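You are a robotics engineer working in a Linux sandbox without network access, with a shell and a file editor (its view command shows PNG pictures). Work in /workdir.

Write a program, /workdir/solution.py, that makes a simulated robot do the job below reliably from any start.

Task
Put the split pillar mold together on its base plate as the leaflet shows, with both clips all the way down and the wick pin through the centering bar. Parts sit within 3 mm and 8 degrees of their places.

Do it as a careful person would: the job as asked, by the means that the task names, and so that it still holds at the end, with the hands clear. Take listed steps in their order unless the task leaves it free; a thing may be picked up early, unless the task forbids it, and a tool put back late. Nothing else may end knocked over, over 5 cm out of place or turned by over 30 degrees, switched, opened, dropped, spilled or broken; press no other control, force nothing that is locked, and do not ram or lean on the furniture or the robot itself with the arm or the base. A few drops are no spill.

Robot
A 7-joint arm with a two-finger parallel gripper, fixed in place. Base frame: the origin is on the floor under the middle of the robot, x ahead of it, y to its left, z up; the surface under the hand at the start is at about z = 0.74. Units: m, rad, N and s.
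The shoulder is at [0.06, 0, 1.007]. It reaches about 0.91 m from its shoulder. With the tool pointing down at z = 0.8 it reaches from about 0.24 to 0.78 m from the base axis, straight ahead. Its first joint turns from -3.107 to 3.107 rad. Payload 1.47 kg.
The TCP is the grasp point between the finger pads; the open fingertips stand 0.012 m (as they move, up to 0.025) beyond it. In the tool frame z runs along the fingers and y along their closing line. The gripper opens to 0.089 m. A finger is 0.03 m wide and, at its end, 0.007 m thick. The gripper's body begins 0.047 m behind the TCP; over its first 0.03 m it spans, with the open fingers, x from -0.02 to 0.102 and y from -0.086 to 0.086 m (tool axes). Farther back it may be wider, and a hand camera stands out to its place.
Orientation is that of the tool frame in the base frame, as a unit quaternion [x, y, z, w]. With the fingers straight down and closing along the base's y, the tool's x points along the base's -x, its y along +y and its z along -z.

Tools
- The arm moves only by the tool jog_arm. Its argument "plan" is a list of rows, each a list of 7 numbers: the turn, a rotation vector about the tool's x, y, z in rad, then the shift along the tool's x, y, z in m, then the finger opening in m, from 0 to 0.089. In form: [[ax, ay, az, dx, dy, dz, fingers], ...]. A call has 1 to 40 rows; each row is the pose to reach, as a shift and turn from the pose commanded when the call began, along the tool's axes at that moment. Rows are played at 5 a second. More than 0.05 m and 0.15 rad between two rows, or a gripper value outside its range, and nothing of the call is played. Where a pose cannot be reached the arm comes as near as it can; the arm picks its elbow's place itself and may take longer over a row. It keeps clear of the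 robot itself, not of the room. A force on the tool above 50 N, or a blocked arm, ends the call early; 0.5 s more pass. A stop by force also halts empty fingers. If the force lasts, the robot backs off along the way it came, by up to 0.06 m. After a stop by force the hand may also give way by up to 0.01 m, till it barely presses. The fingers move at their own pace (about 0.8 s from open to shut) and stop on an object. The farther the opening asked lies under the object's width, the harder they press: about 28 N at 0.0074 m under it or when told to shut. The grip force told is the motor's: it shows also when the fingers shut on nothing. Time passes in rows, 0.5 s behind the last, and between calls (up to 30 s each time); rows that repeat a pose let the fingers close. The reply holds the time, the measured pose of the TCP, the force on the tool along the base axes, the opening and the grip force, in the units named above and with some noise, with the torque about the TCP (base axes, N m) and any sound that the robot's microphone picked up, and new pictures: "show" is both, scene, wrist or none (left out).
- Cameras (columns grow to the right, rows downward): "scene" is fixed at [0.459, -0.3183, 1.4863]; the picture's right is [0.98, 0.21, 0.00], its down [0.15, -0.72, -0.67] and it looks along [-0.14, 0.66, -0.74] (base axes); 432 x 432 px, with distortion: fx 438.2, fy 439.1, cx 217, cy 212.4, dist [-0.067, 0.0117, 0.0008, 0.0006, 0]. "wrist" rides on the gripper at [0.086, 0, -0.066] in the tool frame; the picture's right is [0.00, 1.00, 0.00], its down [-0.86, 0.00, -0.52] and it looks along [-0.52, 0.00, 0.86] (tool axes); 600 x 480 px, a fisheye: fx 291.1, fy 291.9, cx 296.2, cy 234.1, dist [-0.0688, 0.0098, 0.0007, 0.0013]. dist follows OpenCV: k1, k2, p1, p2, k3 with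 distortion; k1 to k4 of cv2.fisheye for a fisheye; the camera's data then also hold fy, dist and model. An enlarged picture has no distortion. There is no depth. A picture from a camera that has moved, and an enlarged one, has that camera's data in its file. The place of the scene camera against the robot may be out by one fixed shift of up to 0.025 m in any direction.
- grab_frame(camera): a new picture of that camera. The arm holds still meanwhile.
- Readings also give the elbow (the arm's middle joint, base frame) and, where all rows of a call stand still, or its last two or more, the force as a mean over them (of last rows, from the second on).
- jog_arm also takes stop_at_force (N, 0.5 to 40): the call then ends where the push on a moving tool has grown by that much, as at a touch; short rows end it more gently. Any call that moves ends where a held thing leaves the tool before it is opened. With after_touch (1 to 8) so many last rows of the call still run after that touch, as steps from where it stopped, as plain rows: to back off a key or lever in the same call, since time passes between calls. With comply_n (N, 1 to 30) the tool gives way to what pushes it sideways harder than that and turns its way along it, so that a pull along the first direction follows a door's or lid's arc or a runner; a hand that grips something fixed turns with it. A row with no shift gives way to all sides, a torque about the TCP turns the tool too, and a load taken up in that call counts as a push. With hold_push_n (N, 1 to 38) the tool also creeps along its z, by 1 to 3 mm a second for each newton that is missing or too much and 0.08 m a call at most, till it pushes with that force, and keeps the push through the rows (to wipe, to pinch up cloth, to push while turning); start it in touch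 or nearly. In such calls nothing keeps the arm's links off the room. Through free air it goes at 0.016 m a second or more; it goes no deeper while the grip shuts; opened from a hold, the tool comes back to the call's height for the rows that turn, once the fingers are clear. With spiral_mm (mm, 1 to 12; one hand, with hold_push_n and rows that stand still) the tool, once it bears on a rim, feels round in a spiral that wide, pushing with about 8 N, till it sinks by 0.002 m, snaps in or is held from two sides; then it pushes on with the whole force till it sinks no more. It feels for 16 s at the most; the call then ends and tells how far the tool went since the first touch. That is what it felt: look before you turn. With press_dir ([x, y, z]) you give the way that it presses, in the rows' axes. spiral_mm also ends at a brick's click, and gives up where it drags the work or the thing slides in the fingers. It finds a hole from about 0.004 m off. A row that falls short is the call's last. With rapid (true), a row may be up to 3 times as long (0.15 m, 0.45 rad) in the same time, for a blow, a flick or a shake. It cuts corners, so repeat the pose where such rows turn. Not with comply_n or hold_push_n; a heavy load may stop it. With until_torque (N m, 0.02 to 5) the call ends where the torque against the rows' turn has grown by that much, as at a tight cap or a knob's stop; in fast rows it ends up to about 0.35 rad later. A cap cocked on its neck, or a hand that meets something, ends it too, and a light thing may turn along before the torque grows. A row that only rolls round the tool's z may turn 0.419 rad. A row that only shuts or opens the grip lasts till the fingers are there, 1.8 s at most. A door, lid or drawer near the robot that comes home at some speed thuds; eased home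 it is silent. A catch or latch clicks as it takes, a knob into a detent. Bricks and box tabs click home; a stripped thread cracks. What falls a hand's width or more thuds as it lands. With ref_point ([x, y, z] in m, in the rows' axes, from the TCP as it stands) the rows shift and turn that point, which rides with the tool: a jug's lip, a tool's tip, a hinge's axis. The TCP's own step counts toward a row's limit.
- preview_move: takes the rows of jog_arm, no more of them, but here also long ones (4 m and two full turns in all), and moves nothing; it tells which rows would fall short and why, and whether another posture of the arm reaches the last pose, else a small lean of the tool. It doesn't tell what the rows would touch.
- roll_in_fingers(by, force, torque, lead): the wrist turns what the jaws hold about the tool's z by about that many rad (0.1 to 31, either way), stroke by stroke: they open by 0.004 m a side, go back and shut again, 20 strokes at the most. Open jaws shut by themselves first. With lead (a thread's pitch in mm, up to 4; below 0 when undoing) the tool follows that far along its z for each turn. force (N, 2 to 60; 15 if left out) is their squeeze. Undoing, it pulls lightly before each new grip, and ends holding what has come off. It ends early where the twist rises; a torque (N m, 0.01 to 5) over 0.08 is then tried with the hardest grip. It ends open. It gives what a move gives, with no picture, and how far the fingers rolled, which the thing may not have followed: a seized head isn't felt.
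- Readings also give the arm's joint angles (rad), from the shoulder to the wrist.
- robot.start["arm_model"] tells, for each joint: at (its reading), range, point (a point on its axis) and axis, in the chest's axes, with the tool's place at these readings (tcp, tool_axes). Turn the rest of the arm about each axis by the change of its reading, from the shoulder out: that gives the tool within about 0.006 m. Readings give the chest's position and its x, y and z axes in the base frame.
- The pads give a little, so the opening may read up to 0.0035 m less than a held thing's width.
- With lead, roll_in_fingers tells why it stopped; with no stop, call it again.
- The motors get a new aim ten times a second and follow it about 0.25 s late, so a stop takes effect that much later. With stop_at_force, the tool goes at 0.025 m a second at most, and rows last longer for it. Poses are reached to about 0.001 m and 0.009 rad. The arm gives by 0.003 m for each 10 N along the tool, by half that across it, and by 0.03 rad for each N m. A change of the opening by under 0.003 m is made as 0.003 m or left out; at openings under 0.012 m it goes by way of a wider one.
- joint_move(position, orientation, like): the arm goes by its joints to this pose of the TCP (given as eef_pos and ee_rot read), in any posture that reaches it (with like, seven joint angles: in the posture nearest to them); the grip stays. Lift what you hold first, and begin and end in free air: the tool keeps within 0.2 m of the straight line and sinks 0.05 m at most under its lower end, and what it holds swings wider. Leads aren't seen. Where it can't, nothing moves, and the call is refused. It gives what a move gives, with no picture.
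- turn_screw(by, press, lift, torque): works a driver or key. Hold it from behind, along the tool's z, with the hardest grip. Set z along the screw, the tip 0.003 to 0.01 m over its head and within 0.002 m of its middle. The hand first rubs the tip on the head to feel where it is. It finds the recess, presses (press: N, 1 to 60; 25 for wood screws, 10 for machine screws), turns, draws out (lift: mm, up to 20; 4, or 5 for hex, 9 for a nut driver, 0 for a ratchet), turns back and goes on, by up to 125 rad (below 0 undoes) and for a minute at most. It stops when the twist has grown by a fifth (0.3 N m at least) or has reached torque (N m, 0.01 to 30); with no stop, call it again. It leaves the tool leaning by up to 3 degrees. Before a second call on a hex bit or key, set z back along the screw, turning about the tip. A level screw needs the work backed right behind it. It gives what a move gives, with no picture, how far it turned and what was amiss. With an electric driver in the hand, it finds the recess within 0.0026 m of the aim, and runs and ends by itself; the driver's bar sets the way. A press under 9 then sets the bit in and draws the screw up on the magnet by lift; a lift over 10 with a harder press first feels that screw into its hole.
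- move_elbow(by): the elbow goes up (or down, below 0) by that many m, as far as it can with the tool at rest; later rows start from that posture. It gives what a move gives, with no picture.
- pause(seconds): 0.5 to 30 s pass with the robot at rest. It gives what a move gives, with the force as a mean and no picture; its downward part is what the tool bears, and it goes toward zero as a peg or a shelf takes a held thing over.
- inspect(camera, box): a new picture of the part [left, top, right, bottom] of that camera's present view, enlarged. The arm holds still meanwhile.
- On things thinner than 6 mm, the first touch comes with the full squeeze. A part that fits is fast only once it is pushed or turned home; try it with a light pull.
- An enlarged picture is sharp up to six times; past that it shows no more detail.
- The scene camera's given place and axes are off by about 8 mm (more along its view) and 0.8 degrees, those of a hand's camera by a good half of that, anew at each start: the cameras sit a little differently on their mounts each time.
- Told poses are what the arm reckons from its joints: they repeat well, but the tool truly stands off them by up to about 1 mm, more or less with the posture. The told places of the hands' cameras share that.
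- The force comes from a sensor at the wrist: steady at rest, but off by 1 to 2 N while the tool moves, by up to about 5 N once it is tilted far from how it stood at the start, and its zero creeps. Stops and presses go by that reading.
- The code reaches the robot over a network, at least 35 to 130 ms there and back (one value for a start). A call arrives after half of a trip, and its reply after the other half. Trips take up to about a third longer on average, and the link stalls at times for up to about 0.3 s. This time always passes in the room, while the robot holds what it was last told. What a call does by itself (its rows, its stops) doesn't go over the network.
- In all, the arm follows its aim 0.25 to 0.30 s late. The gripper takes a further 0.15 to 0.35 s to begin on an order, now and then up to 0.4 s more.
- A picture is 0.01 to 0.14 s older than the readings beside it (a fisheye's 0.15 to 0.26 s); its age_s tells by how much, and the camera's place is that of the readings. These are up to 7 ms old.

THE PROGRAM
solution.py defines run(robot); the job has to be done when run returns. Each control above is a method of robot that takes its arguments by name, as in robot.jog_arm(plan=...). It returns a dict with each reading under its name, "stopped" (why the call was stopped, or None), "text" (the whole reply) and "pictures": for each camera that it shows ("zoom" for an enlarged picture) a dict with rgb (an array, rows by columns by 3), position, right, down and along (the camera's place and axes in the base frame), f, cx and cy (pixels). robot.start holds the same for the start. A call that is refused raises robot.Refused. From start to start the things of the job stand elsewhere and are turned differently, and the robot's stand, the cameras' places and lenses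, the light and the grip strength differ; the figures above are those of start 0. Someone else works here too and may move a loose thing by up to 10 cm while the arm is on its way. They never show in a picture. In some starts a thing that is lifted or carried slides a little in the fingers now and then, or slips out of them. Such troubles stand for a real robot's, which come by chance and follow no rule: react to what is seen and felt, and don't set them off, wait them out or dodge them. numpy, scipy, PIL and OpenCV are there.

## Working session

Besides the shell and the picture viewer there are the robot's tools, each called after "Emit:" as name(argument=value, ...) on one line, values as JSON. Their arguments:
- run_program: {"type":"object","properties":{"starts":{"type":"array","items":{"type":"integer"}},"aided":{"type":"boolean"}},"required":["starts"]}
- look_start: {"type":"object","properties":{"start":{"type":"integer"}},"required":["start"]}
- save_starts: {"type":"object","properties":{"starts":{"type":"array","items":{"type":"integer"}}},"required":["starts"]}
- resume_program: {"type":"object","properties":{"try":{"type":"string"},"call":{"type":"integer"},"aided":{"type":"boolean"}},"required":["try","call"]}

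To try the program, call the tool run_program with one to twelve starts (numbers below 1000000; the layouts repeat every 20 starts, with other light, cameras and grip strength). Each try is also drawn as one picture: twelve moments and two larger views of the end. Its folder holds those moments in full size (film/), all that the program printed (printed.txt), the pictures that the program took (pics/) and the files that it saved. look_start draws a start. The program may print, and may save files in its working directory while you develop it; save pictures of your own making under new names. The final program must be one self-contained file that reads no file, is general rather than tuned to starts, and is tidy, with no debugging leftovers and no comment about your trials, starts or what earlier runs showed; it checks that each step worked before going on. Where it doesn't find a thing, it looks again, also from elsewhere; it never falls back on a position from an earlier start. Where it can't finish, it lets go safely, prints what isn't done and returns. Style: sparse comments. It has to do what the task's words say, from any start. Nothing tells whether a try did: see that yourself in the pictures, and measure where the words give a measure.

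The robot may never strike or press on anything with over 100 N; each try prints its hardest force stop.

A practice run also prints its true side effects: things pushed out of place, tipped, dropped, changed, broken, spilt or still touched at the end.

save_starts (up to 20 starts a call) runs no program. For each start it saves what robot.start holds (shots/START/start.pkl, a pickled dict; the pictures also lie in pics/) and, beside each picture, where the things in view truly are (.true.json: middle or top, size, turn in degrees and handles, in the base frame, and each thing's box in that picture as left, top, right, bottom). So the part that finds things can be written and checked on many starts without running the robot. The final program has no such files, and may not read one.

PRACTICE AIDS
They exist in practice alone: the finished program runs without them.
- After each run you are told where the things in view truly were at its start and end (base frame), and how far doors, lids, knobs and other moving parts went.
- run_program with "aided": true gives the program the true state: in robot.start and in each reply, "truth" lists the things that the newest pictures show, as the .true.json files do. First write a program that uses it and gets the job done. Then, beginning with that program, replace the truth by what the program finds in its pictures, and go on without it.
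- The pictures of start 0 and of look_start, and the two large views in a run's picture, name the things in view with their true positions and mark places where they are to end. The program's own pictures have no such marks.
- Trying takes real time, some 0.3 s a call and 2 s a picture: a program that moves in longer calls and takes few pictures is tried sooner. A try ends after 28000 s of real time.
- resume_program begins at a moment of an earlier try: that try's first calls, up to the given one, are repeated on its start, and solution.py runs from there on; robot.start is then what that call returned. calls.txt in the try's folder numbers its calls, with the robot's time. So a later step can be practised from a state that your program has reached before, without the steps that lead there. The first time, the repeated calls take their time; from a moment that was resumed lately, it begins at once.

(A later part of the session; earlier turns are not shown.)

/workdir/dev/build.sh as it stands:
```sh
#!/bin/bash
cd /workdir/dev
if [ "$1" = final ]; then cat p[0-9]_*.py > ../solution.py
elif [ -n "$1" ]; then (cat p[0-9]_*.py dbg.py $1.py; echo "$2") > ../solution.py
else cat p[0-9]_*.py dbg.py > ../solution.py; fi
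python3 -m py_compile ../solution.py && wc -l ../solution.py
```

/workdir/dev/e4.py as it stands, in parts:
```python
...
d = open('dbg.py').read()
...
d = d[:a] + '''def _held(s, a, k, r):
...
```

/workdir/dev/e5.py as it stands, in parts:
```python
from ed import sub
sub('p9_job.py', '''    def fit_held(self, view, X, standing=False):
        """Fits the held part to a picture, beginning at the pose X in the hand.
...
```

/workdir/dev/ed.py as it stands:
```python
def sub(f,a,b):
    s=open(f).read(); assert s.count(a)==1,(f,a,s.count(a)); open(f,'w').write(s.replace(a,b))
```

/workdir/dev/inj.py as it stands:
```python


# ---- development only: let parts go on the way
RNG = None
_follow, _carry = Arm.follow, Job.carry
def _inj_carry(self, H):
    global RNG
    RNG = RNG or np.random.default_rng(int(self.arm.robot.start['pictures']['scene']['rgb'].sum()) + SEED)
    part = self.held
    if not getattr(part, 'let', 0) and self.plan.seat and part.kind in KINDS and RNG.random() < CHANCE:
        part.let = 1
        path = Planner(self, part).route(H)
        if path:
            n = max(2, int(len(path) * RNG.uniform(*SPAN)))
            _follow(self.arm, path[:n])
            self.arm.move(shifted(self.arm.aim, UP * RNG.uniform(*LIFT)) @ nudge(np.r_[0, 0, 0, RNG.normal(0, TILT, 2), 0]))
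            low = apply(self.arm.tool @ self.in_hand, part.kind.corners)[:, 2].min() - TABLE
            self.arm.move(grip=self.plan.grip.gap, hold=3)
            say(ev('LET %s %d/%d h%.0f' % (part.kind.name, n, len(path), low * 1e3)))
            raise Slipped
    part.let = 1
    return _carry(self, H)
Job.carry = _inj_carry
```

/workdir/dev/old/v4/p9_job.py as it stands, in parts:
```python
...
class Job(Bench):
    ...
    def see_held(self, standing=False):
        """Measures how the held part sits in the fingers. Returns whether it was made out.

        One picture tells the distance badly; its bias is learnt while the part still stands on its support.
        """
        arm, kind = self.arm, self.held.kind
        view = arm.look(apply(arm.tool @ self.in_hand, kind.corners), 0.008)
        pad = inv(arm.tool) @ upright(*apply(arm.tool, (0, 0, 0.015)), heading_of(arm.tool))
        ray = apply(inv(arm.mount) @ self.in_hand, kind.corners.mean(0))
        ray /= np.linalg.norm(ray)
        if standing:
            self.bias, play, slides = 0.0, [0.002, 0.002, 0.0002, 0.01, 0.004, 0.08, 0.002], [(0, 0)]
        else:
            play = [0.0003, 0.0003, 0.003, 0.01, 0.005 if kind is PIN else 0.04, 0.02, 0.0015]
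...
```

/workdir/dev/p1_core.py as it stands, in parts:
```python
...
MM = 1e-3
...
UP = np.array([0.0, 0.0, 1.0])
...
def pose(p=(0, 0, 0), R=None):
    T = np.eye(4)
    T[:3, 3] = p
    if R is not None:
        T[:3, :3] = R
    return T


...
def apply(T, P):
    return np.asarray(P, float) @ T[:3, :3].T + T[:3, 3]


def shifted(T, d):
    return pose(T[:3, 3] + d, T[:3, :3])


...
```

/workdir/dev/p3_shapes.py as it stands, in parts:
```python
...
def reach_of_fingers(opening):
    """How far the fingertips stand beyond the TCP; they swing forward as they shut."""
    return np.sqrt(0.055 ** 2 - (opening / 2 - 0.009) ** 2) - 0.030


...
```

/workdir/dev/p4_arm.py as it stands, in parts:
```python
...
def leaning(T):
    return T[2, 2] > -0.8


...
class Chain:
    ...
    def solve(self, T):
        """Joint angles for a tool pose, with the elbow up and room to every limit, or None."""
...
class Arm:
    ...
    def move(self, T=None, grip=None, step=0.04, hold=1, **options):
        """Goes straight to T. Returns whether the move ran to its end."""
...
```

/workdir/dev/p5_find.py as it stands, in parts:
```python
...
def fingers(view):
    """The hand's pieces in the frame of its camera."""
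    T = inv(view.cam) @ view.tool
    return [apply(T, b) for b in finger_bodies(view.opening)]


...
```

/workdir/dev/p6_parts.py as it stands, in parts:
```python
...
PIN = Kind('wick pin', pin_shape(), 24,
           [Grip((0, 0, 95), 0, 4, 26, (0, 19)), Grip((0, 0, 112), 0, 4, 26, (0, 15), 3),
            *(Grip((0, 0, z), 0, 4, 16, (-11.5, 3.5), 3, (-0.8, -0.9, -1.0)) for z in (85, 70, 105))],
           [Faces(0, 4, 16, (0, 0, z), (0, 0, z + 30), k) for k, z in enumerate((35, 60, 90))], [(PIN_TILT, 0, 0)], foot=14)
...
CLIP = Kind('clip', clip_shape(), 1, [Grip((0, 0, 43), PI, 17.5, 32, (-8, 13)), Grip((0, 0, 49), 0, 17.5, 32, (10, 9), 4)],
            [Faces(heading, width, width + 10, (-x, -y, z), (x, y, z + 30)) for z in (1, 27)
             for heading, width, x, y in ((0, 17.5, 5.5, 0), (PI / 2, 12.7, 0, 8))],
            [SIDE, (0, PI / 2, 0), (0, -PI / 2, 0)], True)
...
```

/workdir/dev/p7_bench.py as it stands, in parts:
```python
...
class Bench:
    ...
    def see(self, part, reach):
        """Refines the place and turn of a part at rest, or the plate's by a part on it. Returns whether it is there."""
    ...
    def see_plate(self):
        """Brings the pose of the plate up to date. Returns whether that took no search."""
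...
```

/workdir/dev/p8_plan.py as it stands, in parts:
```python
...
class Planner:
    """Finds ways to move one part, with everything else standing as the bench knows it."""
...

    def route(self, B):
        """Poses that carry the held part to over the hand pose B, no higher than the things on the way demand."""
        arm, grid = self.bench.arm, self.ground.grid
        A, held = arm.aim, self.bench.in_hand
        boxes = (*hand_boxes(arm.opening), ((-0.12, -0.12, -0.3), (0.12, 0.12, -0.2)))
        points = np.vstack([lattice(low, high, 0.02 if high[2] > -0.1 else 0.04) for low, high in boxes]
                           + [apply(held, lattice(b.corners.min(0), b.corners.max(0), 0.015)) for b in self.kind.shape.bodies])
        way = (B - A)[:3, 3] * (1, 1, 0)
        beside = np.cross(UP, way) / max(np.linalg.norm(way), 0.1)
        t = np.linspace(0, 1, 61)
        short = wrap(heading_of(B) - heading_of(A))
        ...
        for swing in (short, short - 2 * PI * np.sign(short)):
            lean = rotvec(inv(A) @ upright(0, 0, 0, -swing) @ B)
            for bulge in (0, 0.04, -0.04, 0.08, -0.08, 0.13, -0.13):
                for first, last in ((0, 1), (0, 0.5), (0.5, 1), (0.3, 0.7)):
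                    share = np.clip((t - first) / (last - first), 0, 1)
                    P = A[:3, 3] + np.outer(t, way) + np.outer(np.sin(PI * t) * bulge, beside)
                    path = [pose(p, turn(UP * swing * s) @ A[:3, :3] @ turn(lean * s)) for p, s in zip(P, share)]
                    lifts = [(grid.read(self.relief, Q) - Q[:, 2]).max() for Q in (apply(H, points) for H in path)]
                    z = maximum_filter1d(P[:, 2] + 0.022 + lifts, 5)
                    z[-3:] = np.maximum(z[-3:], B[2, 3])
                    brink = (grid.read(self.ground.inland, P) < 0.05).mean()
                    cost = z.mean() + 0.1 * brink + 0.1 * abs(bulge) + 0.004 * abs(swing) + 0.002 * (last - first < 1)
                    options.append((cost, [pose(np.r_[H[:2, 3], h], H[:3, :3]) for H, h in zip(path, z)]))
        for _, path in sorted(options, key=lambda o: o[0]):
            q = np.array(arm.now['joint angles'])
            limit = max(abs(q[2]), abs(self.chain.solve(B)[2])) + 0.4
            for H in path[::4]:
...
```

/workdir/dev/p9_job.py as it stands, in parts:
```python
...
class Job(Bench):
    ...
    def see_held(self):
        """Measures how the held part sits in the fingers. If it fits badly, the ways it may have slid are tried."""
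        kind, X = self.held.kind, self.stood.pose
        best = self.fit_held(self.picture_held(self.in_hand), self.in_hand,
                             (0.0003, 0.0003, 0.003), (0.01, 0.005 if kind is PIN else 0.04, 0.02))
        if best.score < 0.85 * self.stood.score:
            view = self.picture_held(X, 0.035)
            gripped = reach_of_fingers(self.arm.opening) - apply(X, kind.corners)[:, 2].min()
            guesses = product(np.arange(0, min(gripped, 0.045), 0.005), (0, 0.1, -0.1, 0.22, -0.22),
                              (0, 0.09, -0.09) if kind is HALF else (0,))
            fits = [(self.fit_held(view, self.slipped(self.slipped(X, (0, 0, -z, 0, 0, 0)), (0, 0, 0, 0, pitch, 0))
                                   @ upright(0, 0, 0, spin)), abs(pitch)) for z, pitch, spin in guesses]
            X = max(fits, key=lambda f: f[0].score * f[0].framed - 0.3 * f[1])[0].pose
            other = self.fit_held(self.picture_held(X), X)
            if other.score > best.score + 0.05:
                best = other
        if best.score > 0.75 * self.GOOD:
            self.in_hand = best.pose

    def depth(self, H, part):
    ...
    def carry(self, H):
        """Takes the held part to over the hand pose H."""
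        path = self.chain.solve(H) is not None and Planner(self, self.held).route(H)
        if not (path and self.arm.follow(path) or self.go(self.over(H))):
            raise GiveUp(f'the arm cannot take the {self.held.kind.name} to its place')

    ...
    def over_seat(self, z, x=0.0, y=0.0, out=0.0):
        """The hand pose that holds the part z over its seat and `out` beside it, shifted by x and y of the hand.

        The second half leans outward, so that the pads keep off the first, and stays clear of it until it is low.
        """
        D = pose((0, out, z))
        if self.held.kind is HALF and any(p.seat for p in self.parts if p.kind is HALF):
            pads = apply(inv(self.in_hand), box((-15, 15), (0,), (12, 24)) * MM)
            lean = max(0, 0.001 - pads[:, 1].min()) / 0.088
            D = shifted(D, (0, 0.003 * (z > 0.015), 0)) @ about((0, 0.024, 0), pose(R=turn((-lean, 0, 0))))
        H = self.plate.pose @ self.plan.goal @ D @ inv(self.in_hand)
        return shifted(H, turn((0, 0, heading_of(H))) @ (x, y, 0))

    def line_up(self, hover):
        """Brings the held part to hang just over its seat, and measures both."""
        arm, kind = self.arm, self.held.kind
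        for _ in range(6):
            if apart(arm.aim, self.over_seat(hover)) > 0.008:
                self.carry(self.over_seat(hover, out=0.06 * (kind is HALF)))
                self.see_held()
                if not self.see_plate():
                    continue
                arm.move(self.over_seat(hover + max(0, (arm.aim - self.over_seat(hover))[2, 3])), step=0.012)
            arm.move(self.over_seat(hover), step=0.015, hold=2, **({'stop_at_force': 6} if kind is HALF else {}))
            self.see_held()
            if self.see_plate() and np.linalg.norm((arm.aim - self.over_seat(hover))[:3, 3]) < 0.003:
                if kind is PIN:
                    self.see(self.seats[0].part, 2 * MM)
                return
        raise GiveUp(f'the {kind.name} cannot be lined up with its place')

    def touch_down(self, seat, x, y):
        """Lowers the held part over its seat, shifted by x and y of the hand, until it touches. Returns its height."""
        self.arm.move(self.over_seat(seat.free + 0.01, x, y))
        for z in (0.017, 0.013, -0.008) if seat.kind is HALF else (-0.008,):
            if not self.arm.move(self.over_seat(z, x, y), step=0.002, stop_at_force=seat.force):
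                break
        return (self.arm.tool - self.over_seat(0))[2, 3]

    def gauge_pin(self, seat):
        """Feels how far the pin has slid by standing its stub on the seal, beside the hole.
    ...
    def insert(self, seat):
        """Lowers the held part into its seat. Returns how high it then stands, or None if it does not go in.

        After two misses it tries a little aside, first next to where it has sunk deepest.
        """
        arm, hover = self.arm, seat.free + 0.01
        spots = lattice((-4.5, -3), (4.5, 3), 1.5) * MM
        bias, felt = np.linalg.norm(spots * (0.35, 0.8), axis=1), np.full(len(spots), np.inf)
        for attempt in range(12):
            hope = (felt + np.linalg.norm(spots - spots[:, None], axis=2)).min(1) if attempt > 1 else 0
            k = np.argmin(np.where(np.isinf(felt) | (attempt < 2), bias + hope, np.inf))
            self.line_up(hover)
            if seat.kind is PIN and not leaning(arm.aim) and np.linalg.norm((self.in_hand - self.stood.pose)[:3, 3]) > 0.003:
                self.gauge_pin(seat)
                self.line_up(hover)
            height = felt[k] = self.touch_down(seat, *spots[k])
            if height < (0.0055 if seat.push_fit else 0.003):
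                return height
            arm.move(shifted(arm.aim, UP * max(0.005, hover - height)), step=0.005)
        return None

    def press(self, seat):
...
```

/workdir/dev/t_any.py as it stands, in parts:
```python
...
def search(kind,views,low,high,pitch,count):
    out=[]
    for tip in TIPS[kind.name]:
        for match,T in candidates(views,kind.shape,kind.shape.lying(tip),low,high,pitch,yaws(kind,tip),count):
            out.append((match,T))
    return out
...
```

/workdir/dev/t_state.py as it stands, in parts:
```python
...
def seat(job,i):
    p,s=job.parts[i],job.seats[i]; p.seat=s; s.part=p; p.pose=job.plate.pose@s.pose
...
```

```bash
cd /workdir/runs; for d in 035* 037*; do echo == $d; grep -E "SLID clip|touch_down|insert clip|choose ---- clip" $d/trace.txt | awk '/choose ---- clip/{f=1} f' | cut -c1-90 | tr '\n' ';' | sed 's/touch_down//g; s/  */ /g' | cut -c1-900; echo; done
```

```text
== 035_start11
 256 choose ---- clip seat cost 2.6 lean 0.0 -> 0.0 ;SLID clip 8 5.7 true [-12.1 1.3 62.3] [ 5.6 -0.3]; 290 0.0 0.0 -> 0.4 ; 282 insert clip short 0.4 ; 324 choose ---- clip seat cost 2.6 lean 0.0 -> 0.0 ;SLID clip 9 5.3 true [-12.5 -0.1 63. ] [5.4 0. ]; 359 0.0 0.0 -> 0.5 ; 352 insert clip short 0.5 ; 433 0.0 0.0 -> 0.3 ; 474 0.0 0.0 -> -0.8 ;

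== 035_start4
 252 choose ---- clip seat cost 2.5 lean 0.0 -> 0.0 ;SLID clip 8 -0.6 true [-7.6 0.1 63.3] [-0.6 0.1]; 286 0.0 0.0 -> 58.6 ; 294 0.0 0.0 -> 58.5 ; 301 -1.5 0.0 -> 60.1 ; 308 1.5 0.0 -> 0.1 ; 279 insert clip short 0.1 ; 342 choose ---- clip seat cost 2.6 lean 0.0 -> 0.0 ;SLID clip 5 6.4 true [-13.3 0.5 59.3] [ 6.2 -0. ]; 374 0.0 0.0 -> 0.5 ; 367 insert clip short 0.5 ; 444 0.0 0.0 -> 0.8 ; 486 0.0 0.0 -> -0.1 ;

== 035_start63
 357 choose ---- clip seat cost 2.5 lean 0.0 -> 0.0 ;SLID clip 4 5.8 true [-12.4 0.9 57.9] [ 5.7 -0.3]; 388 0.0 0.0 -> 0.6 ; 380 insert clip short 0.6 ; 426 choose ---- clip seat cost 2.6 lean 0.0 -> 0.0 ;SLID clip 9 -3.1 true [-5. 0.3 64.2] [-3. -0.2]; 459 0.0 0.0 -> 0.1 ; 452 insert clip short 0.1 ; 534 0.0 0.0 -> 0.0 ; 575 0.0 0.0 -> -0.2 ;

== 035_start78
 254 choose ---- clip seat cost 2.7 lean 0.0 -> 0.0 ;SLID clip 4 -4.2 true [-4.9 -0.2 59.3] [-4.2 -0. ]; 286 0.0 0.0 -> 0.1 ; 278 insert clip short 0.1 ; 322 choose ---- clip seat cost 3.7 lean 0.0 -> 0.0 ;SLID clip 10 2.5 true [-10.4 -0.1 64.1] [2.4 0.1]; 353 0.0 0.0 -> 60.7 ; 360 0.0 0.0 -> 60.7 ; 367 -1.5 0.0 -> 60.9 ; 374 1.5 0.0 -> 0.7 ; 346 insert clip short 0.7 ; 518 0.0 0.0 -> 0.6 ; 638 0.0 0.0 -> -0.4 ;

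== 037_start0
 310 choose ---- clip seat cost 2.6 lean 0.0 -> 0.0 ;SLID clip 20 -3.0 true [-8.1 0.4 75.4] [-2.9 0. ]; 351 0.0 0.0 -> 1.1 ; 334 insert clip short 1.1 ; 387 choose ---- clip seat cost 4.1 lean 0.0 -> 0.0 ;SLID clip 10 -5.4 true [-7.1 -0.1 65.7] [-5.5 0.2]; 424 0.0 0.0 -> 0.8 ; 413 insert clip short 0.8 ; 498 0.0 0.0 -> 0.3 ; 544 0.0 0.0 -> -0.5 ;

== 037_start10
 480 choose ---- clip seat cost 3.6 lean 0.0 -> 0.0 ;SLID clip 8 -1.1 true [-5.1 0.4 63.4] [-1. -0.2]; 544 choose ---- clip aside cost 3.4 lean 11.0 -> 79.0 ; 616 choose ---- clip seat cost 3.5 lean 0.0 -> 0.0 ;SLID clip 8 5.5 true [-10.9 -0.4 61.5] [5.6 0. ]; 658 0.0 0.0 -> 4.2 ; 647 insert clip short 4.2 ; 698 choose ---- clip seat cost 4.1 lean 0.0 -> 0.0 ; 726 0.0 0.0 -> 60.1 ; 734 0.0 0.0 -> 60.3 ; 741 -1.5 0.0 -> 60.5 ; 748 1.5 0.0 -> 0.5 ; 719 insert clip short 0.5 ; 822 0.0 0.0 -> 0.2 ; 865 0.0 0.0 -> -0.3 ;

== 037_start13
 266 choose ---- clip seat cost 2.5 lean 0.0 -> 0.0 ;SLID clip 20 -3.6 true [-5.1 0.2 75.3] [-3.7 0. ]; 299 0.0 0.0 -> 0.9 ; 291 insert clip short 0.9 ; 337 choose ---- clip seat cost 2.6 lean 0.0 -> 0.0 ;SLID clip 16 -6.5 true [-3.1 0.6 71.7] [-6.4 -0.2]; 377 0.0 0.0 -> 2.6 ; 366 insert clip short 2.6 ; 465 0.0 0.0 -> 0.1 ; 509 0.0 0.0 -> -0.8 ;

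== 037_start15
 614 choose ---- clip seat cost 3.1 lean 0.0 -> 0.0 ;SLID clip 16 6.2 true [-9.2 -0.1 71. ] [ 6.2 -0.2]; 650 0.0 0.0 -> 17.0 ; 664 0.0 0.0 -> 18.6 ; 677 -1.5 0.0 -> 58.6 ; 686 1.5 0.0 -> 20.9 ; 698 0.0 -1.5 -> 57.1 ; 705 0.0 1.5 -> 57.3 ; 713 -1.5 -1.5 -> 59.2 ; 721 1.5 -1.5 -> 23.1 ; 734 -1.5 1.5 -> 59.1 ; 742 1.5 1.5 -> 23.7 ; 755 -3.0 0.0 -> 59.6 ; 763 3.0 0.0 -> 23.9 ; 828 choose ---- clip seat cost 3.7 lean 0.0 -> 0.0 ;SLID clip 14 2.6 true [-8.4 0.1 68.5] [ 2.6 -0.2]; 871 0.0 0.0 -> 1.4 ; 860 insert clip short 1.4 ; 908 choose ---- clip seat cost 5.3 lean 0.0 -> 0.0 ; 940 0.0 0.0 -> -0.4 ; 928 insert clip short -0.4 ; 1013 0.0 0.0 -> -1.6 ; 1054 0.0 0.0 -> 0.1 ;

== 037_start3
 334 choose ---- clip seat cost 2.5 lean 0.0 -> 0.0 ;SLID clip 18 6.0 true [-13.2 -0.1 71.6] [6.2 0.1]; 370 0.0 0.0 -> 58.6 ; 378 0.0 0.0 -> 58.7 ; 386 -1.5 0.0 -> 60.1 ; 394 1.5 0.0 -> 0.0 ; 360 insert clip short 0.0 ; 433 choose ---- clip seat cost 2.6 lean 0.0 -> 0.0 ;SLID clip 15 0.8 true [-5.9 0.2 70.2] [0.5 0. ]; 470 0.0 0.0 -> 0.1 ; 461 insert clip short 0.1 ; 551 0.0 0.0 -> 3.3 ; 563 0.0 0.0 -> -0.2 ; 605 0.0 0.0 -> 3.1 ; 616 0.0 0.0 -> 2.7 ;

== 037_start6
 300 choose ---- clip seat cost 2.6 lean 0.0 -> 0.0 ;SLID clip 6 1.6 true [-11.5 0.4 60.5] [ 1.7 -0.2]; 336 0.0 0.0 -> 1.1 ; 328 insert clip short 1.1 ; 372 choose ---- clip seat cost 2.6 lean 0.0 -> 0.0 ;SLID clip 17 -5.9 true [ 1.5 0.7 72.1] [-5.8 -0.1]; 409 0.0 0.0 -> 31.6 ; 420 0.0 0.0 -> 31.6 ; 431 -1.5 0.0 -> 60.4 ; 438 1.5 0.0 -> 32.0 ; 449 0.0 -1.5 -> 58.8 ; 457 0.0 1.5 -> 31.9 ; 468 3.0 0.0 -> 34.0 ; 479 -1.5 1.5 -> 60.8 ; 486 1.5 1.5 -> 33.7 ; 497 1.5 -1.5 -> 34.0 ; 507 -1.5 -1.5 -> 60.6 ; 514 -3.0 0.0 -> 60.7 ; 580 choose ---- clip seat cost 3.6 lean 0.0 -> 0.0 ; 609 0.0 0.0 -> 60.3 ; 617 0.0 0.0 -> 58.0 ;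 624 -1.5 0.0 -> 60.2 ; 632 1.5 0.0 -> 0.0 ; 601 insert clip short 0.0 ; 705 0.0 0.0 -> 0.1 ; 821 0.0 0.0 -> -0.4 ;
```

```bash
cd /workdir/runs; cat > ../dev/t_clipm.py <<'E'
import glob,re,collections
for f in sorted(glob.glob('03[2-6]_*/trace.txt')):
    kind=None; out=[]; zs=[]
    for l in open(f):
        m=re.search(r'choose ---- (.*?) (seat|aside)',l)
        if m: kind=m[1]; zs=[]; on=False
        if ' pick o' in l: on=True
        m=re.search(r'play (True|False) z ([\d.]+) .*stopped in',l)
        if m and on: zs.append(float(m[2]))
        if ' insert ' in l:
            on=False
            if len(zs)>1: out.append('%s:%s'%(kind,[round((z-zs[-1])*1e3) for z in zs]))
    if out: print(f.split('/')[0],*out)
E
python3 ../dev/t_clipm.py; grep -h "inspect_seat clip" 03[2-4]*/trace.txt | sed 's/.*\[//; s/\].*//' | awk '{n++; for(i=1;i<=3;i++){s[i]+=$i; q[i]+=$i*$i}} END{for(i=1;i<=3;i++) print s[i]/n, sqrt(q[i]/n-(s[i]/n)^2)}'
```

```text
032_start60 clip:[59, 59, 0]
032_start63 wick pin:[0, 0]
032_start64 clip:[58, 58, 0]
032_start65 clip:[58, 58, 0]
032_start67 clip:[59, 0]
032_start68 clip:[60, 60, 0]
032_start69 clip:[60, 60, 0] clip:[60, 60, 0]
033_start70 clip:[60, 60, 0]
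033_start71 clip:[58, 0]
033_start72 clip:[58, 0] clip:[60, 60, 0]
033_start74 clip:[58, 59, 0]
033_start76 clip:[60, 60, 0] clip:[60, 60, 0]
033_start77 clip:[58, 58, 58, 60, 59, 60, 0] clip:[60, 60, 0]
033_start79 clip:[58, 59, 0]
034_start63 wick pin:[-3, -1, -2, -1, 0, -3, 0, 0, 0, 0] wick pin:[8, 8, 0]
034_start68 clip:[60, 0] clip:[60, 60, 0]
034_start78 clip:[58, 0] clip:[60, 60, 0]
035_start11 wick pin:[8, 0]
035_start4 wick pin:[8, 0] clip:[58, 58, 60, 0]
035_start63 wick pin:[8, 0] half:[19, 8, 8, 8, 9, 7, 0]
035_start78 wick pin:[8, 0] clip:[60, 60, 60, 0]
036_start16 clip:[58, 58, 60, 0]
036_start18 clip:[58, 0] clip:[60, 60, 60, 0]
036_start2 wick pin:[7, 7, 7, 5, 0] clip:[-9, -9, -3, -11, 0, 0, 0, 0, 0, 0, -1, 0]
036_start9 clip:[58, 59, 60, 0] clip:[60, 60, 60, 0]
0.506522 0.747722
-0.153261 0.505072
0.841304 1.34392
```

```bash
cd /workdir/dev; mkdir -p old/v5; cp p[0-9]_*.py old/v5/; cat > e7.py <<'E'
from ed import sub
f='p9_job.py'
sub(f,'''        """Measures how the held part sits in the fingers. If it fits badly, the ways it may have slid are tried."""
''','''        """Measures how the held part sits in the fingers. Returns whether it was made out.

        If it fits badly, the ways in which it may have slid are tried.
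        """
''')
sub(f,'''            gripped = reach_of_fingers(self.arm.opening) - apply(X, kind.corners)[:, 2].min()
            guesses = product(np.arange(0, min(gripped, 0.045), 0.005), (0, 0.1, -0.1, 0.22, -0.22),
''','''            guesses = product(np.arange(0, min(self.gripped(X), 0.045), 0.005), (0, 0.1, -0.1, 0.22, -0.22),
''')
sub(f,'''        if best.score > 0.75 * self.GOOD:
            self.in_hand = best.pose
''','''        if best.score < max(0.75 * self.GOOD, 0.6 * self.stood.score):
            return False
        self.in_hand = best.pose
        return True

    def gripped(self, X):
        """How far the held part, at the pose X in the hand, can slide before it leaves the fingers."""
        return reach_of_fingers(self.arm.opening) - apply(X, self.held.kind.corners)[:, 2].min()

    def slide(self):
        """How far the held part has slid since it last stood on something."""
        return np.linalg.norm((self.in_hand - self.stood.pose)[:3, 3])
''')
sub(f,'''        """Takes the held part to over the hand pose H."""
        path = self.chain.solve(H) is not None and Planner(self, self.held).route(H)
''','''        """Takes the held part to over the hand pose H, with room for it to slide."""
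        room = np.clip(self.gripped(self.in_hand) + 0.005, 0.022, 0.04)
        path = self.chain.solve(H) is not None and Planner(self, self.held).route(H, room)
''')
sub('p8_plan.py','''    def route(self, B):
        """Poses that carry the held part to over the hand pose B, no higher than the things on the way demand."""
''','''    def route(self, B, room):
        """Poses that carry the held part to over the hand pose B, with `room` over the things on the way."""
''')
sub('p8_plan.py','P[:, 2] + 0.022 + lifts','P[:, 2] + room + lifts')
sub(f,'''        The second half leans outward, so that the pads keep off the first, and stays clear of it until it is low.
        """
        D = pose((0, out, z))
''','''        A clip keeps a little inward, where the taper of the flanges guides it. The second half leans outward,
        so that the pads keep off the first, and stays clear of it until it is low.
        """
        D = pose((-0.001 * (self.held.kind is CLIP), out, z))
''')
sub(f,'''        """Brings the held part to hang just over its seat, and measures both."""
''','''        """Brings the held part to hang just over its seat, and measures both. Returns whether it was made out."""
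''')
sub(f,'''            self.see_held()
            if self.see_plate() and np''','''            seen = self.see_held()
            if self.see_plate() and np''')
sub(f,'''                    self.see(self.seats[0].part, 2 * MM)
                return
''','''                    self.see(self.seats[0].part, 2 * MM)
                return seen
''')
sub(f,'''            self.line_up(hover)
            if seat.kind is PIN and not leaning(arm.aim) and np.linalg.norm((self.in_hand - self.stood.pose)[:3, 3]) > 0.003:
                self.gauge_pin(seat)
                self.line_up(hover)
            height = felt[k] = self.touch_down(seat, *spots[k])
            if height < (0.0055 if seat.push_fit else 0.003):
                return height
            arm.move(shifted(arm.aim, UP * max(0.005, hover - height)), step=0.005)
        return None
''','''            seen = self.line_up(hover)
            if seen and seat.kind is PIN and not leaning(arm.aim) and self.slide() > 0.003:
                self.gauge_pin(seat)
                seen = self.line_up(hover)
            height = felt[k] = self.touch_down(seat, *spots[k])
            if -0.007 < height < (0.0055 if seat.push_fit else 0.003):
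                return height
            arm.move(shifted(arm.aim, UP * max(0.005, hover - height)), step=0.005)
            if attempt > 0 and not seen or attempt > 2 and self.slide() > 0.008:
                break
        return None
''')
E
python3 e7.py; grep -n "route(" *.py | grep -v "^e"; ./build.sh inj2 "SEED, SLIDES = 2, {PIN: ((6, 40), 0.08, 6), CLIP: ((5, 24), 0.15, 5), COLLAR: ((3, 15), 0.15, 6), BAR: ((0.5, 5), 0.1, 8), SEAL: ((1, 6), 0.12, 5), HALF: ((0.5, 5), 0.08, 1.5)}"
```

```text
inj.py:12:        path = Planner(self, part).route(H)
p8_plan.py:164:    def route(self, B, room):
p9_job.py:108:        path = self.chain.solve(H) is not None and Planner(self, self.held).route(H, room)
t_plan.py:38:                path = Planner(job, part).route(B)
2014 ../solution.py
```

```bash
cd /workdir/dev; sed -i 's/route(H)/route(H, 0.03)/' inj.py; sed -i 's/route(B)/route(B, 0.03)/' t_plan.py
```

```text
(no output)
```

Emit:
run_program(starts=[10,15,6,0], aided=true)

```text
start 10: the program ran to its end; ended at 592 s after 429 calls; force stops 0; side effects: none; picture: runs/038_start10/film.png
truly, at the start (base frame, m): mold base plate middle [0.447, 0.438, 0.75], turned 45.0 degrees; mold seal middle [0.273, 0.272, 0.748], turned 138.0 degrees; wick pin middle [0.539, 0.299, 0.82], turned -48.0 degrees; mold half middle [0.362, 0.508, 0.79], turned -30.0 degrees; mold half middle [0.602, 0.215, 0.79], turned 96.0 degrees; mold clip middle [0.46, 0.231, 0.769], turned -30.0 degrees; mold clip middle [0.236, 0.595, 0.769], turned 119.0 degrees; pouring collar middle [0.317, 0.649, 0.754], turned -22.0 degrees; centering bar middle [0.648, 0.3, 0.748], turned -169.0 degrees
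truly, at the end (base frame, m): mold base plate middle [0.447, 0.438, 0.75], turned 45.0 degrees; wick pin middle [0.447, 0.438, 0.827], turned -46.0 degrees; mold half middle [0.455, 0.429, 0.803], turned -136.0 degrees; mold half middle [0.438, 0.446, 0.803], turned 44.0 degrees; mold clip middle [0.422, 0.414, 0.8], turned -136.0 degrees; mold clip middle [0.47, 0.461, 0.8], turned 44.0 degrees; pouring collar middle [0.447, 0.437, 0.856], turned 3.0 degrees; centering bar middle [0.447, 0.437, 0.871], turned -135.0 degrees; wick pin holder middle [0.539, 0.299, 0.751], turned -48.0 degrees; pillar mold leaflet middle [0.448, 0.744, 0.873], turned -44.0 degrees; sample candle pair middle [0.735, 0.495, 0.834], turned 135.0 degrees
The mold is put together.
TRAVEL FAILED; TRAVEL FAILED; unseen seal; again seal; NOT PICKED seal; SLID seal 6 -2.9; SLID wick pin 18 -0.5; slid wick pin 17; gauge; SLID half 4 -1.1; slid half 6; SLID half 1 -2.9; slid half 5; SLID clip 8 -1.1; slid clip 9; SLID clip 8 5.5; slid clip 7; SLID collar 6 4.8; no route; slid collar 7; SLID centering bar 2 -4.8 | real 604 s

start 15: the program ran to its end; ended at 726 s after 531 calls; force stops 0; side effects: none; picture: runs/038_start15/film.png
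truly, at the start (base frame, m): mold base plate middle [0.479, 0.384, 0.75], turned 43.0 degrees; mold seal middle [0.347, 0.345, 0.748], turned -172.0 degrees; wick pin middle [0.623, 0.268, 0.82], turned -82.0 degrees; mold half middle [0.496, 0.526, 0.79], turned -21.0 degrees; mold half middle [0.777, 0.283, 0.79], turned 125.0 degrees; mold clip middle [0.535, 0.304, 0.769], turned -83.0 degrees; mold clip middle [0.371, 0.625, 0.769], turned 131.0 degrees; pouring collar middle [0.192, 0.658, 0.754], turned 91.0 degrees; centering bar middle [0.622, 0.131, 0.748], turned 18.0 degrees
truly, at the end (base frame, m): mold base plate middle [0.479, 0.384, 0.75], turned 43.0 degrees; wick pin middle [0.479, 0.384, 0.827], turned -85.0 degrees; mold half middle [0.471, 0.393, 0.803], turned 45.0 degrees; mold half middle [0.488, 0.375, 0.803], turned -135.0 degrees; mold clip middle [0.503, 0.407, 0.8], turned 45.0 degrees; mold clip middle [0.455, 0.36, 0.8], turned -137.0 degrees; pouring collar middle [0.479, 0.384, 0.856], turned 86.0 degrees; centering bar middle [0.478, 0.384, 0.871], turned 43.0 degrees; wick pin holder middle [0.623, 0.268, 0.751], turned -82.0 degrees; pillar mold leaflet middle [0.553, 0.739, 0.873], turned -39.0 degrees
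The mold is put together.
SLID seal 4 -4.9; slid seal 6; SLID wick pin 32 -3.9; slid wick pin 31; gauge; SLID half 3 -4.1; slid half 10; SLID half 4 -1.5; SLID clip 16 6.2; no route; slid clip 16; REFUSED clip; again clip; NOT PLACED clip; SLID clip 14 2.6; slid clip 14; press clip 1.1; no route; SLID collar 14 6.8; slid collar 16; SLID centering bar 2 -5.2; SEAT None clip; again clip | real 757 s

start 6: the program ran to its end; ended at 658 s after 487 calls; force stops 0; side effects: none; picture: runs/038_start6/film.png
truly, at the start (base frame, m): mold base plate middle [0.214, 0.46, 0.75], turned -47.0 degrees; mold seal middle [0.176, 0.327, 0.748], turned 68.0 degrees; wick pin middle [0.426, 0.31, 0.82], turned -22.0 degrees; mold half middle [0.344, 0.509, 0.79], turned -40.0 degrees; mold half middle [0.618, 0.222, 0.79], turned 118.0 degrees; mold clip middle [0.275, 0.26, 0.769], turned -71.0 degrees; mold clip middle [0.162, 0.605, 0.769], turned 170.0 degrees; pouring collar middle [0.305, 0.372, 0.754], turned 7.0 degrees; centering bar middle [0.52, 0.263, 0.748], turned -130.0 degrees; pillar mold leaflet middle [0.433, 0.657, 0.873], turned -45.0 degrees; wick pin holder middle [0.426, 0.31, 0.751], turned -22.0 degrees
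truly, at the end (base frame, m): mold base plate middle [0.214, 0.46, 0.75], turned -47.0 degrees; mold seal middle [0.215, 0.46, 0.761], turned 70.0 degrees; wick pin middle [0.215, 0.46, 0.827], turned -19.0 degrees; mold half middle [0.224, 0.468, 0.803], turned -47.0 degrees; mold half middle [0.206, 0.451, 0.803], turned 133.0 degrees; mold clip middle [0.238, 0.436, 0.8], turned -47.0 degrees; mold clip middle [0.192, 0.485, 0.8], turned 133.0 degrees; pouring collar middle [0.215, 0.46, 0.856], turned 4.0 degrees; centering bar middle [0.215, 0.46, 0.871], turned -47.0 degrees; pillar mold leaflet middle [0.433, 0.657, 0.873], turned -45.0 degrees; wick pin holder middle [0.426, 0.31, 0.751], turned -22.0 degrees; fall candle middle [-0.08, 0.754, 0.824], turned -41.0 degrees
The mold is put together.
TRAVEL FAILED; TRAVEL FAILED; SLID seal 3 4.9; slid seal 6; SLID wick pin 23 1.1; slid wick pin 20; gauge; SLID half 1 3.1; no route; slid half 6; SLID half 2 -2.5; slid half 5; SLID clip 23 -7.5; slid clip 24; SLID clip 14 2.0; slid clip 13; SLID collar 3 -3.2; SLID centering bar 4 0.2; NOT HELD centering bar; slid centering bar 9; NOT HELD centering bar; REFUSED centering bar; again centering bar; NOT PLACED centering bar | real 658 s

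start 0: the program ran to its end; ended at 536 s after 389 calls; force stops 0; side effects: none; picture: runs/038_start0/film.png
truly, at the start (base frame, m): mold base plate middle [0.394, 0.378, 0.75], turned -147.0 degrees; mold seal middle [0.195, 0.315, 0.748], turned -1.0 degrees; wick pin middle [0.597, 0.264, 0.82], turned -56.0 degrees; mold half middle [0.24, 0.456, 0.79], turned -23.0 degrees; mold half middle [0.546, 0.179, 0.79], turned 87.0 degrees; mold clip middle [0.349, 0.194, 0.769], turned -90.0 degrees; mold clip middle [0.178, 0.495, 0.769], turned 143.0 degrees; pouring collar middle [0.119, 0.563, 0.754], turned 176.0 degrees; centering bar middle [0.626, 0.057, 0.748], turned -110.0 degrees; fall candle middle [-0.045, 0.719, 0.824], turned -41.0 degrees; pillar mold leaflet middle [0.468, 0.639, 0.873], turned -44.0 degrees
truly, at the end (base frame, m): mold base plate middle [0.394, 0.378, 0.75], turned -147.0 degrees; wick pin middle [0.395, 0.378, 0.827], turned -47.0 degrees; mold half middle [0.4, 0.368, 0.803], turned -148.0 degrees; mold half middle [0.388, 0.389, 0.803], turned 32.0 degrees; mold clip middle [0.366, 0.361, 0.8], turned -148.0 degrees; mold clip middle [0.423, 0.396, 0.8], turned 32.0 degrees; pouring collar middle [0.395, 0.378, 0.856], turned 179.0 degrees; centering bar middle [0.395, 0.378, 0.871], turned -147.0 degrees; pillar mold leaflet middle [0.468, 0.639, 0.873], turned -44.0 degrees; wick pin holder middle [0.597, 0.264, 0.751], turned -56.0 degrees; sample candle pair middle [0.771, 0.46, 0.834], turned 135.0 degrees
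The mold is put together.
SLID seal 3 1.4; slid seal 6; SLID wick pin 24 3.3; slid wick pin 23; gauge; SLID half 2 4.3; slid half 7; SLID half 2 3.8; slid half 6; SLID clip 20 -3.0; slid clip 19; SLID clip 10 -5.4; slid clip 11; SLID collar 9 -7.3; slid collar 9; SLID centering bar 3 -2.4; slid centering bar 6 | real 551 s
```

```bash
cd /workdir/runs; awk '/choose ---- centering/{f=1} f' 038_start6/trace.txt | cut -c1-170 | head -50; echo; awk '/insert centering/{f=1} f' 038_start15/trace.txt | cut -c1-190; echo; awk '/SLID clip/{f=1} f' 038_start15/trace.txt | grep -E "touch_down|see_held" | head -14| cut -c1-150
```

```text
  459 choose ---- centering bar seat cost 0.4 lean 0.0 -> 0.0 
  462 play True z 0.8219 F [-0.2, -0.5, 0.6] o 0.0324   
  468 see centering bar True [520.  263.9 740. ] 50.5 #101 0.78/127 0.78/127 
  468 play True z 0.7934 F [-0.2, -0.7, 0.3] o 0.0324   
  471 see centering bar True [520.1 263.6 740. ] 50.5 #102 0.79/127 0.79/127 
  472 play True z 0.7728 F [-0.1, -0.6, 0.5] o 0.0324   
  476 see_standing True o 0.0161 at [ 0.3 -0.5 32.9] axis [0.2 0. ] bias -0.6 0.77 #103 
SLID centering bar 4 0.2 true [ 6.9  0.3 36.7] [0.1 0. ]
  459 pick o 0.0161 
  483 route z 0.795..0.947 n 31 
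  490 see_held NOT HELD centering bar o 0.0161 at [ 0.3 -0.5 32.9] axis [0.2 0. ] bias -0.6 0.25 0.45 #106 
  490 see base plate True [214.7 460.  740. ] 133.4 #107 0.81/107 0.81/107 
  493 see_held True o 0.0161 at [-1.3 -0.7 41.5] axis [11.6 -0.2] bias -0.6 0.41 0.60 #110 
  493 see base plate True [214.5 459.9 740. ] 133.4 #111 0.79/107 0.79/107 
  495 see_held True o 0.0161 at [-0.  -0.7 41.1] axis [ 9.2 -0.2] bias -0.6 0.47 0.39 #114 
  495 see base plate True [214.5 460.1 740. ] 133.4 #115 0.80/102 0.80/102 
  497 play False z 0.9221 F [-0.3, -0.3, 1.2] o 0.0161 stopped in row 14: the force on the tool changed by as much as was ask  
  495 touch_down 0.0 0.0 -> 18.2 
  504 see_held True o 0.0161 at [-0.7 -0.7 41.2] axis [10.7 -0.2] bias -0.6 0.48 0.26 #118 
  504 see base plate True [214.3 460.1 740. ] 133.4 #119 0.81/103 0.81/103 
  506 play False z 0.9219 F [-0.2, -0.5, 1.3] o 0.0161 stopped in row 14: the force on the tool changed by as much as was ask  
  504 touch_down 0.0 0.0 -> 17.9 
  512 see_held True o 0.0161 at [-0.2 -0.7 41. ] axis [ 9.5 -0.1] bias -0.6 0.48 0.38 #122 
  512 see base plate True [214.5 460.  740. ] 133.3 #123 0.80/102 0.80/102 
  514 play False z 0.9223 F [-0.3, -0.7, 1.1] o 0.0161 stopped in row 15: the force on the tool changed by as much as was ask  
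  512 touch_down -1.5 0.0 -> 18.4 
  521 see_held NOT HELD centering bar o 0.0161 at [-0.2 -0.7 41. ] axis [ 9.5 -0.1] bias -0.6 0.46 0.49 #126 
  521 see base plate True [214.1 460.1 740. ] 133.4 #127 0.81/102 0.81/102 
  522 play False z 0.9217 F [-0.2, -0.6, 1.1] o 0.0161 stopped in row 15: the force on the tool changed by as much as was ask  
  521 touch_down 1.5 0.0 -> 17.8 
  483 insert REFUSED centering bar (cpu 4)
  528 route z 0.802..0.955 n 31 
  535 play True z 0.8002 F [-0.2, -0.6, 0.7] o 0.0161   
  536 play False z 0.7833 F [-0.3, -0.3, 1.0] o 0.0161 stopped in row 12: the force on the tool changed by as much as was ask  
  553 see base plate True [213.6 460.4 740. ] 133.3 #128 0.77/104 0.77/104 
  554 see base plate True [213.6 460.3 740. ] 133.3 #129 0.77/104 0.77/104 
  557 see base plate True [214.  460.2 740. ] 133.3 #131 0.79/98 0.79/98 
  562 see base plate True [214.3 460.2 740. ] 133.4 #133 0.81/107 0.81/107 
  553 inspect_seat clip True [ 0.1  0.  -0.1  0.   0.  -0.4] #134 0.75/199 0.75/199 
  564 see base plate True [214.1 460.4 740. ] 133.3 #135 0.76/110 0.76/110 
  562 inspect_seat clip True [ 0.2 -0.2 -0.8 -0.   0.2 -0.3] #136 0.44/271 0.44/271 
  565 see base plate True [214.1 460.4 740. ] 133.3 #137 0.77/110 0.77/110 
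  564 inspect_seat collar True [-0.3 -1.2  2.  -0.6  0.3  0.6] #138 0.76/164 0.76/164 
  574 matches centering bar #140 0.45 [517.3 260.8 740. ] 49.2; 0.17 [423.8 307.9 756.7] 90.0 tilt 180; 0.16 [617.2 511.4 748. ] -135.0 tilt 90; 0.14 [485.3 480.  748. ] 
  574 examine centering bar 0.76 [517.1 261.  740. ] 49.3 #144 (cpu 4)
  565 find_again again centering bar [517.1 261.  740. ] 49.3 (cpu 5)
  483 place NOT PLACED centering bar (cpu 10)
  591 choose ---- centering bar seat cost 0.6 lean 0.0 -> 0.0 
  602 play True z 0.8218 F [-0.1, 0.0, 0.8] o 0.0315   
  608 see centering bar True [517.6 260.7 740. ] 49.2 #145 0.78/127 0.78/127 

  603 insert centering bar short 0.4 
  622 see base plate True [479.3 384.6 740. ] 43.0 #140 0.80/113 0.80/113 
  621 inspect_seat centering bar True [ 0.2  0.1  0.3  0.2 -0.1 -0.2] #141 0.74/127 0.74/127 
  603 place ok 
  626 see base plate True [479.4 384.6 740. ] 43.2 #142 0.75/109 0.75/109 
  627 see base plate True [479.5 384.6 740. ] 43.2 #143 0.75/109 0.75/109 
  630 see base plate True [479.5 384.5 740. ] 43.1 #145 0.80/100 0.80/100 
  634 see base plate True [479.3 384.5 740. ] 43.3 #147 0.81/100 0.81/100 
  626 inspect_seat clip SEAT None clip [0. 0. 0. 0. 0. 0.] #148 0.40/271 0.41/271 
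  636 see base plate True [479.6 384.7 740. ] 43.3 #149 0.80/104 0.80/104 
  634 inspect_seat clip True [ 0.3  0.5  0.3  0.2 -0.1  1.6] #150 0.71/199 0.71/199 
  637 see base plate True [479.6 384.6 740. ] 43.3 #151 0.79/104 0.79/104 
  636 inspect_seat centering bar True [-0.2  0.1 -0.  -0.6 -0.5 -0.4] #152 0.64/133 0.65/132 
  645 matches clip #154 0.14 [525.2 417.  746.3] -46.7 tilt 90; 0.14 [404.6 370.8 746.3] -136.4 tilt 90; 0.14 [553.  387.3 746.3] -46.8 tilt 90; 0.13 [553.5 399.6 746.3] 43.5 tilt 90 
  668 matches clip #168 0.27 [455.8 361.3 771. ] -136.2; 0.14 [460.  311.5 746.3] -136.7 tilt 90; 0.11 [454.  369.4 740. ] -27.2; 0.10 [213.6 373.8 748.7] 44.6 tilt 90 (cpu 5)
  668 examine clip 0.42 [456.3 361.5 771.4] -136.9 #172 (cpu 10)
  688 examine clip 0.27 [431.6 352.9 760.4] 150.6 tilt 102 #176 (cpu 9)
  637 find_again again clip [456.3 361.5 771.4] -136.9 (cpu 25)

  284 see_held True o 0.0177 at [-9.3  1.  70.7] axis [ 5.8 -0.3] bias -0.4 0.31 0.75 #73 
  288 see_held True o 0.0177 at [-9.5  1.  70.8] axis [ 6.1 -0.4] bias -0.4 0.63 #75 
  288 touch_down 0.0 0.0 -> 23.6 
  300 see_held True o 0.0177 at [-10.7   0.7  70.6] axis [ 7.4 -0.1] bias -0.4 0.63 #77 
  300 touch_down 0.0 0.0 -> 24.3 
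  311 see_held True o 0.0177 at [-12.    0.7  70.5] axis [8.8 0. ] bias -0.4 0.63 #79 
  311 touch_down -1.5 0.0 -> 59.0 
  319 see_held True o 0.0177 at [-12.    0.6  70.4] axis [8.9 0.1] bias -0.4 0.63 #81 
  319 touch_down 1.5 0.0 -> 25.8 
  421 see_held True o 0.0177 at [-8.5  0.3 68.3] axis [2.4 0.4] bias 0.3 0.31 0.77 #99 
  426 see_held True o 0.0177 at [-8.7  0.3 68.4] axis [2.6 0.4] bias 0.3 0.60 #101 
  426 touch_down 0.0 0.0 -> 0.1 
  490 see_held True o 0.0177 at [-8.   0.6 54.7] axis [-0.4  0.1] bias -1.1 0.61 0.61 #110 
  494 see_held True o 0.0177 at [-8.2  0.6 54.7] axis [-0.2  0.2] bias -1.1 0.61 0.61 #114 
```

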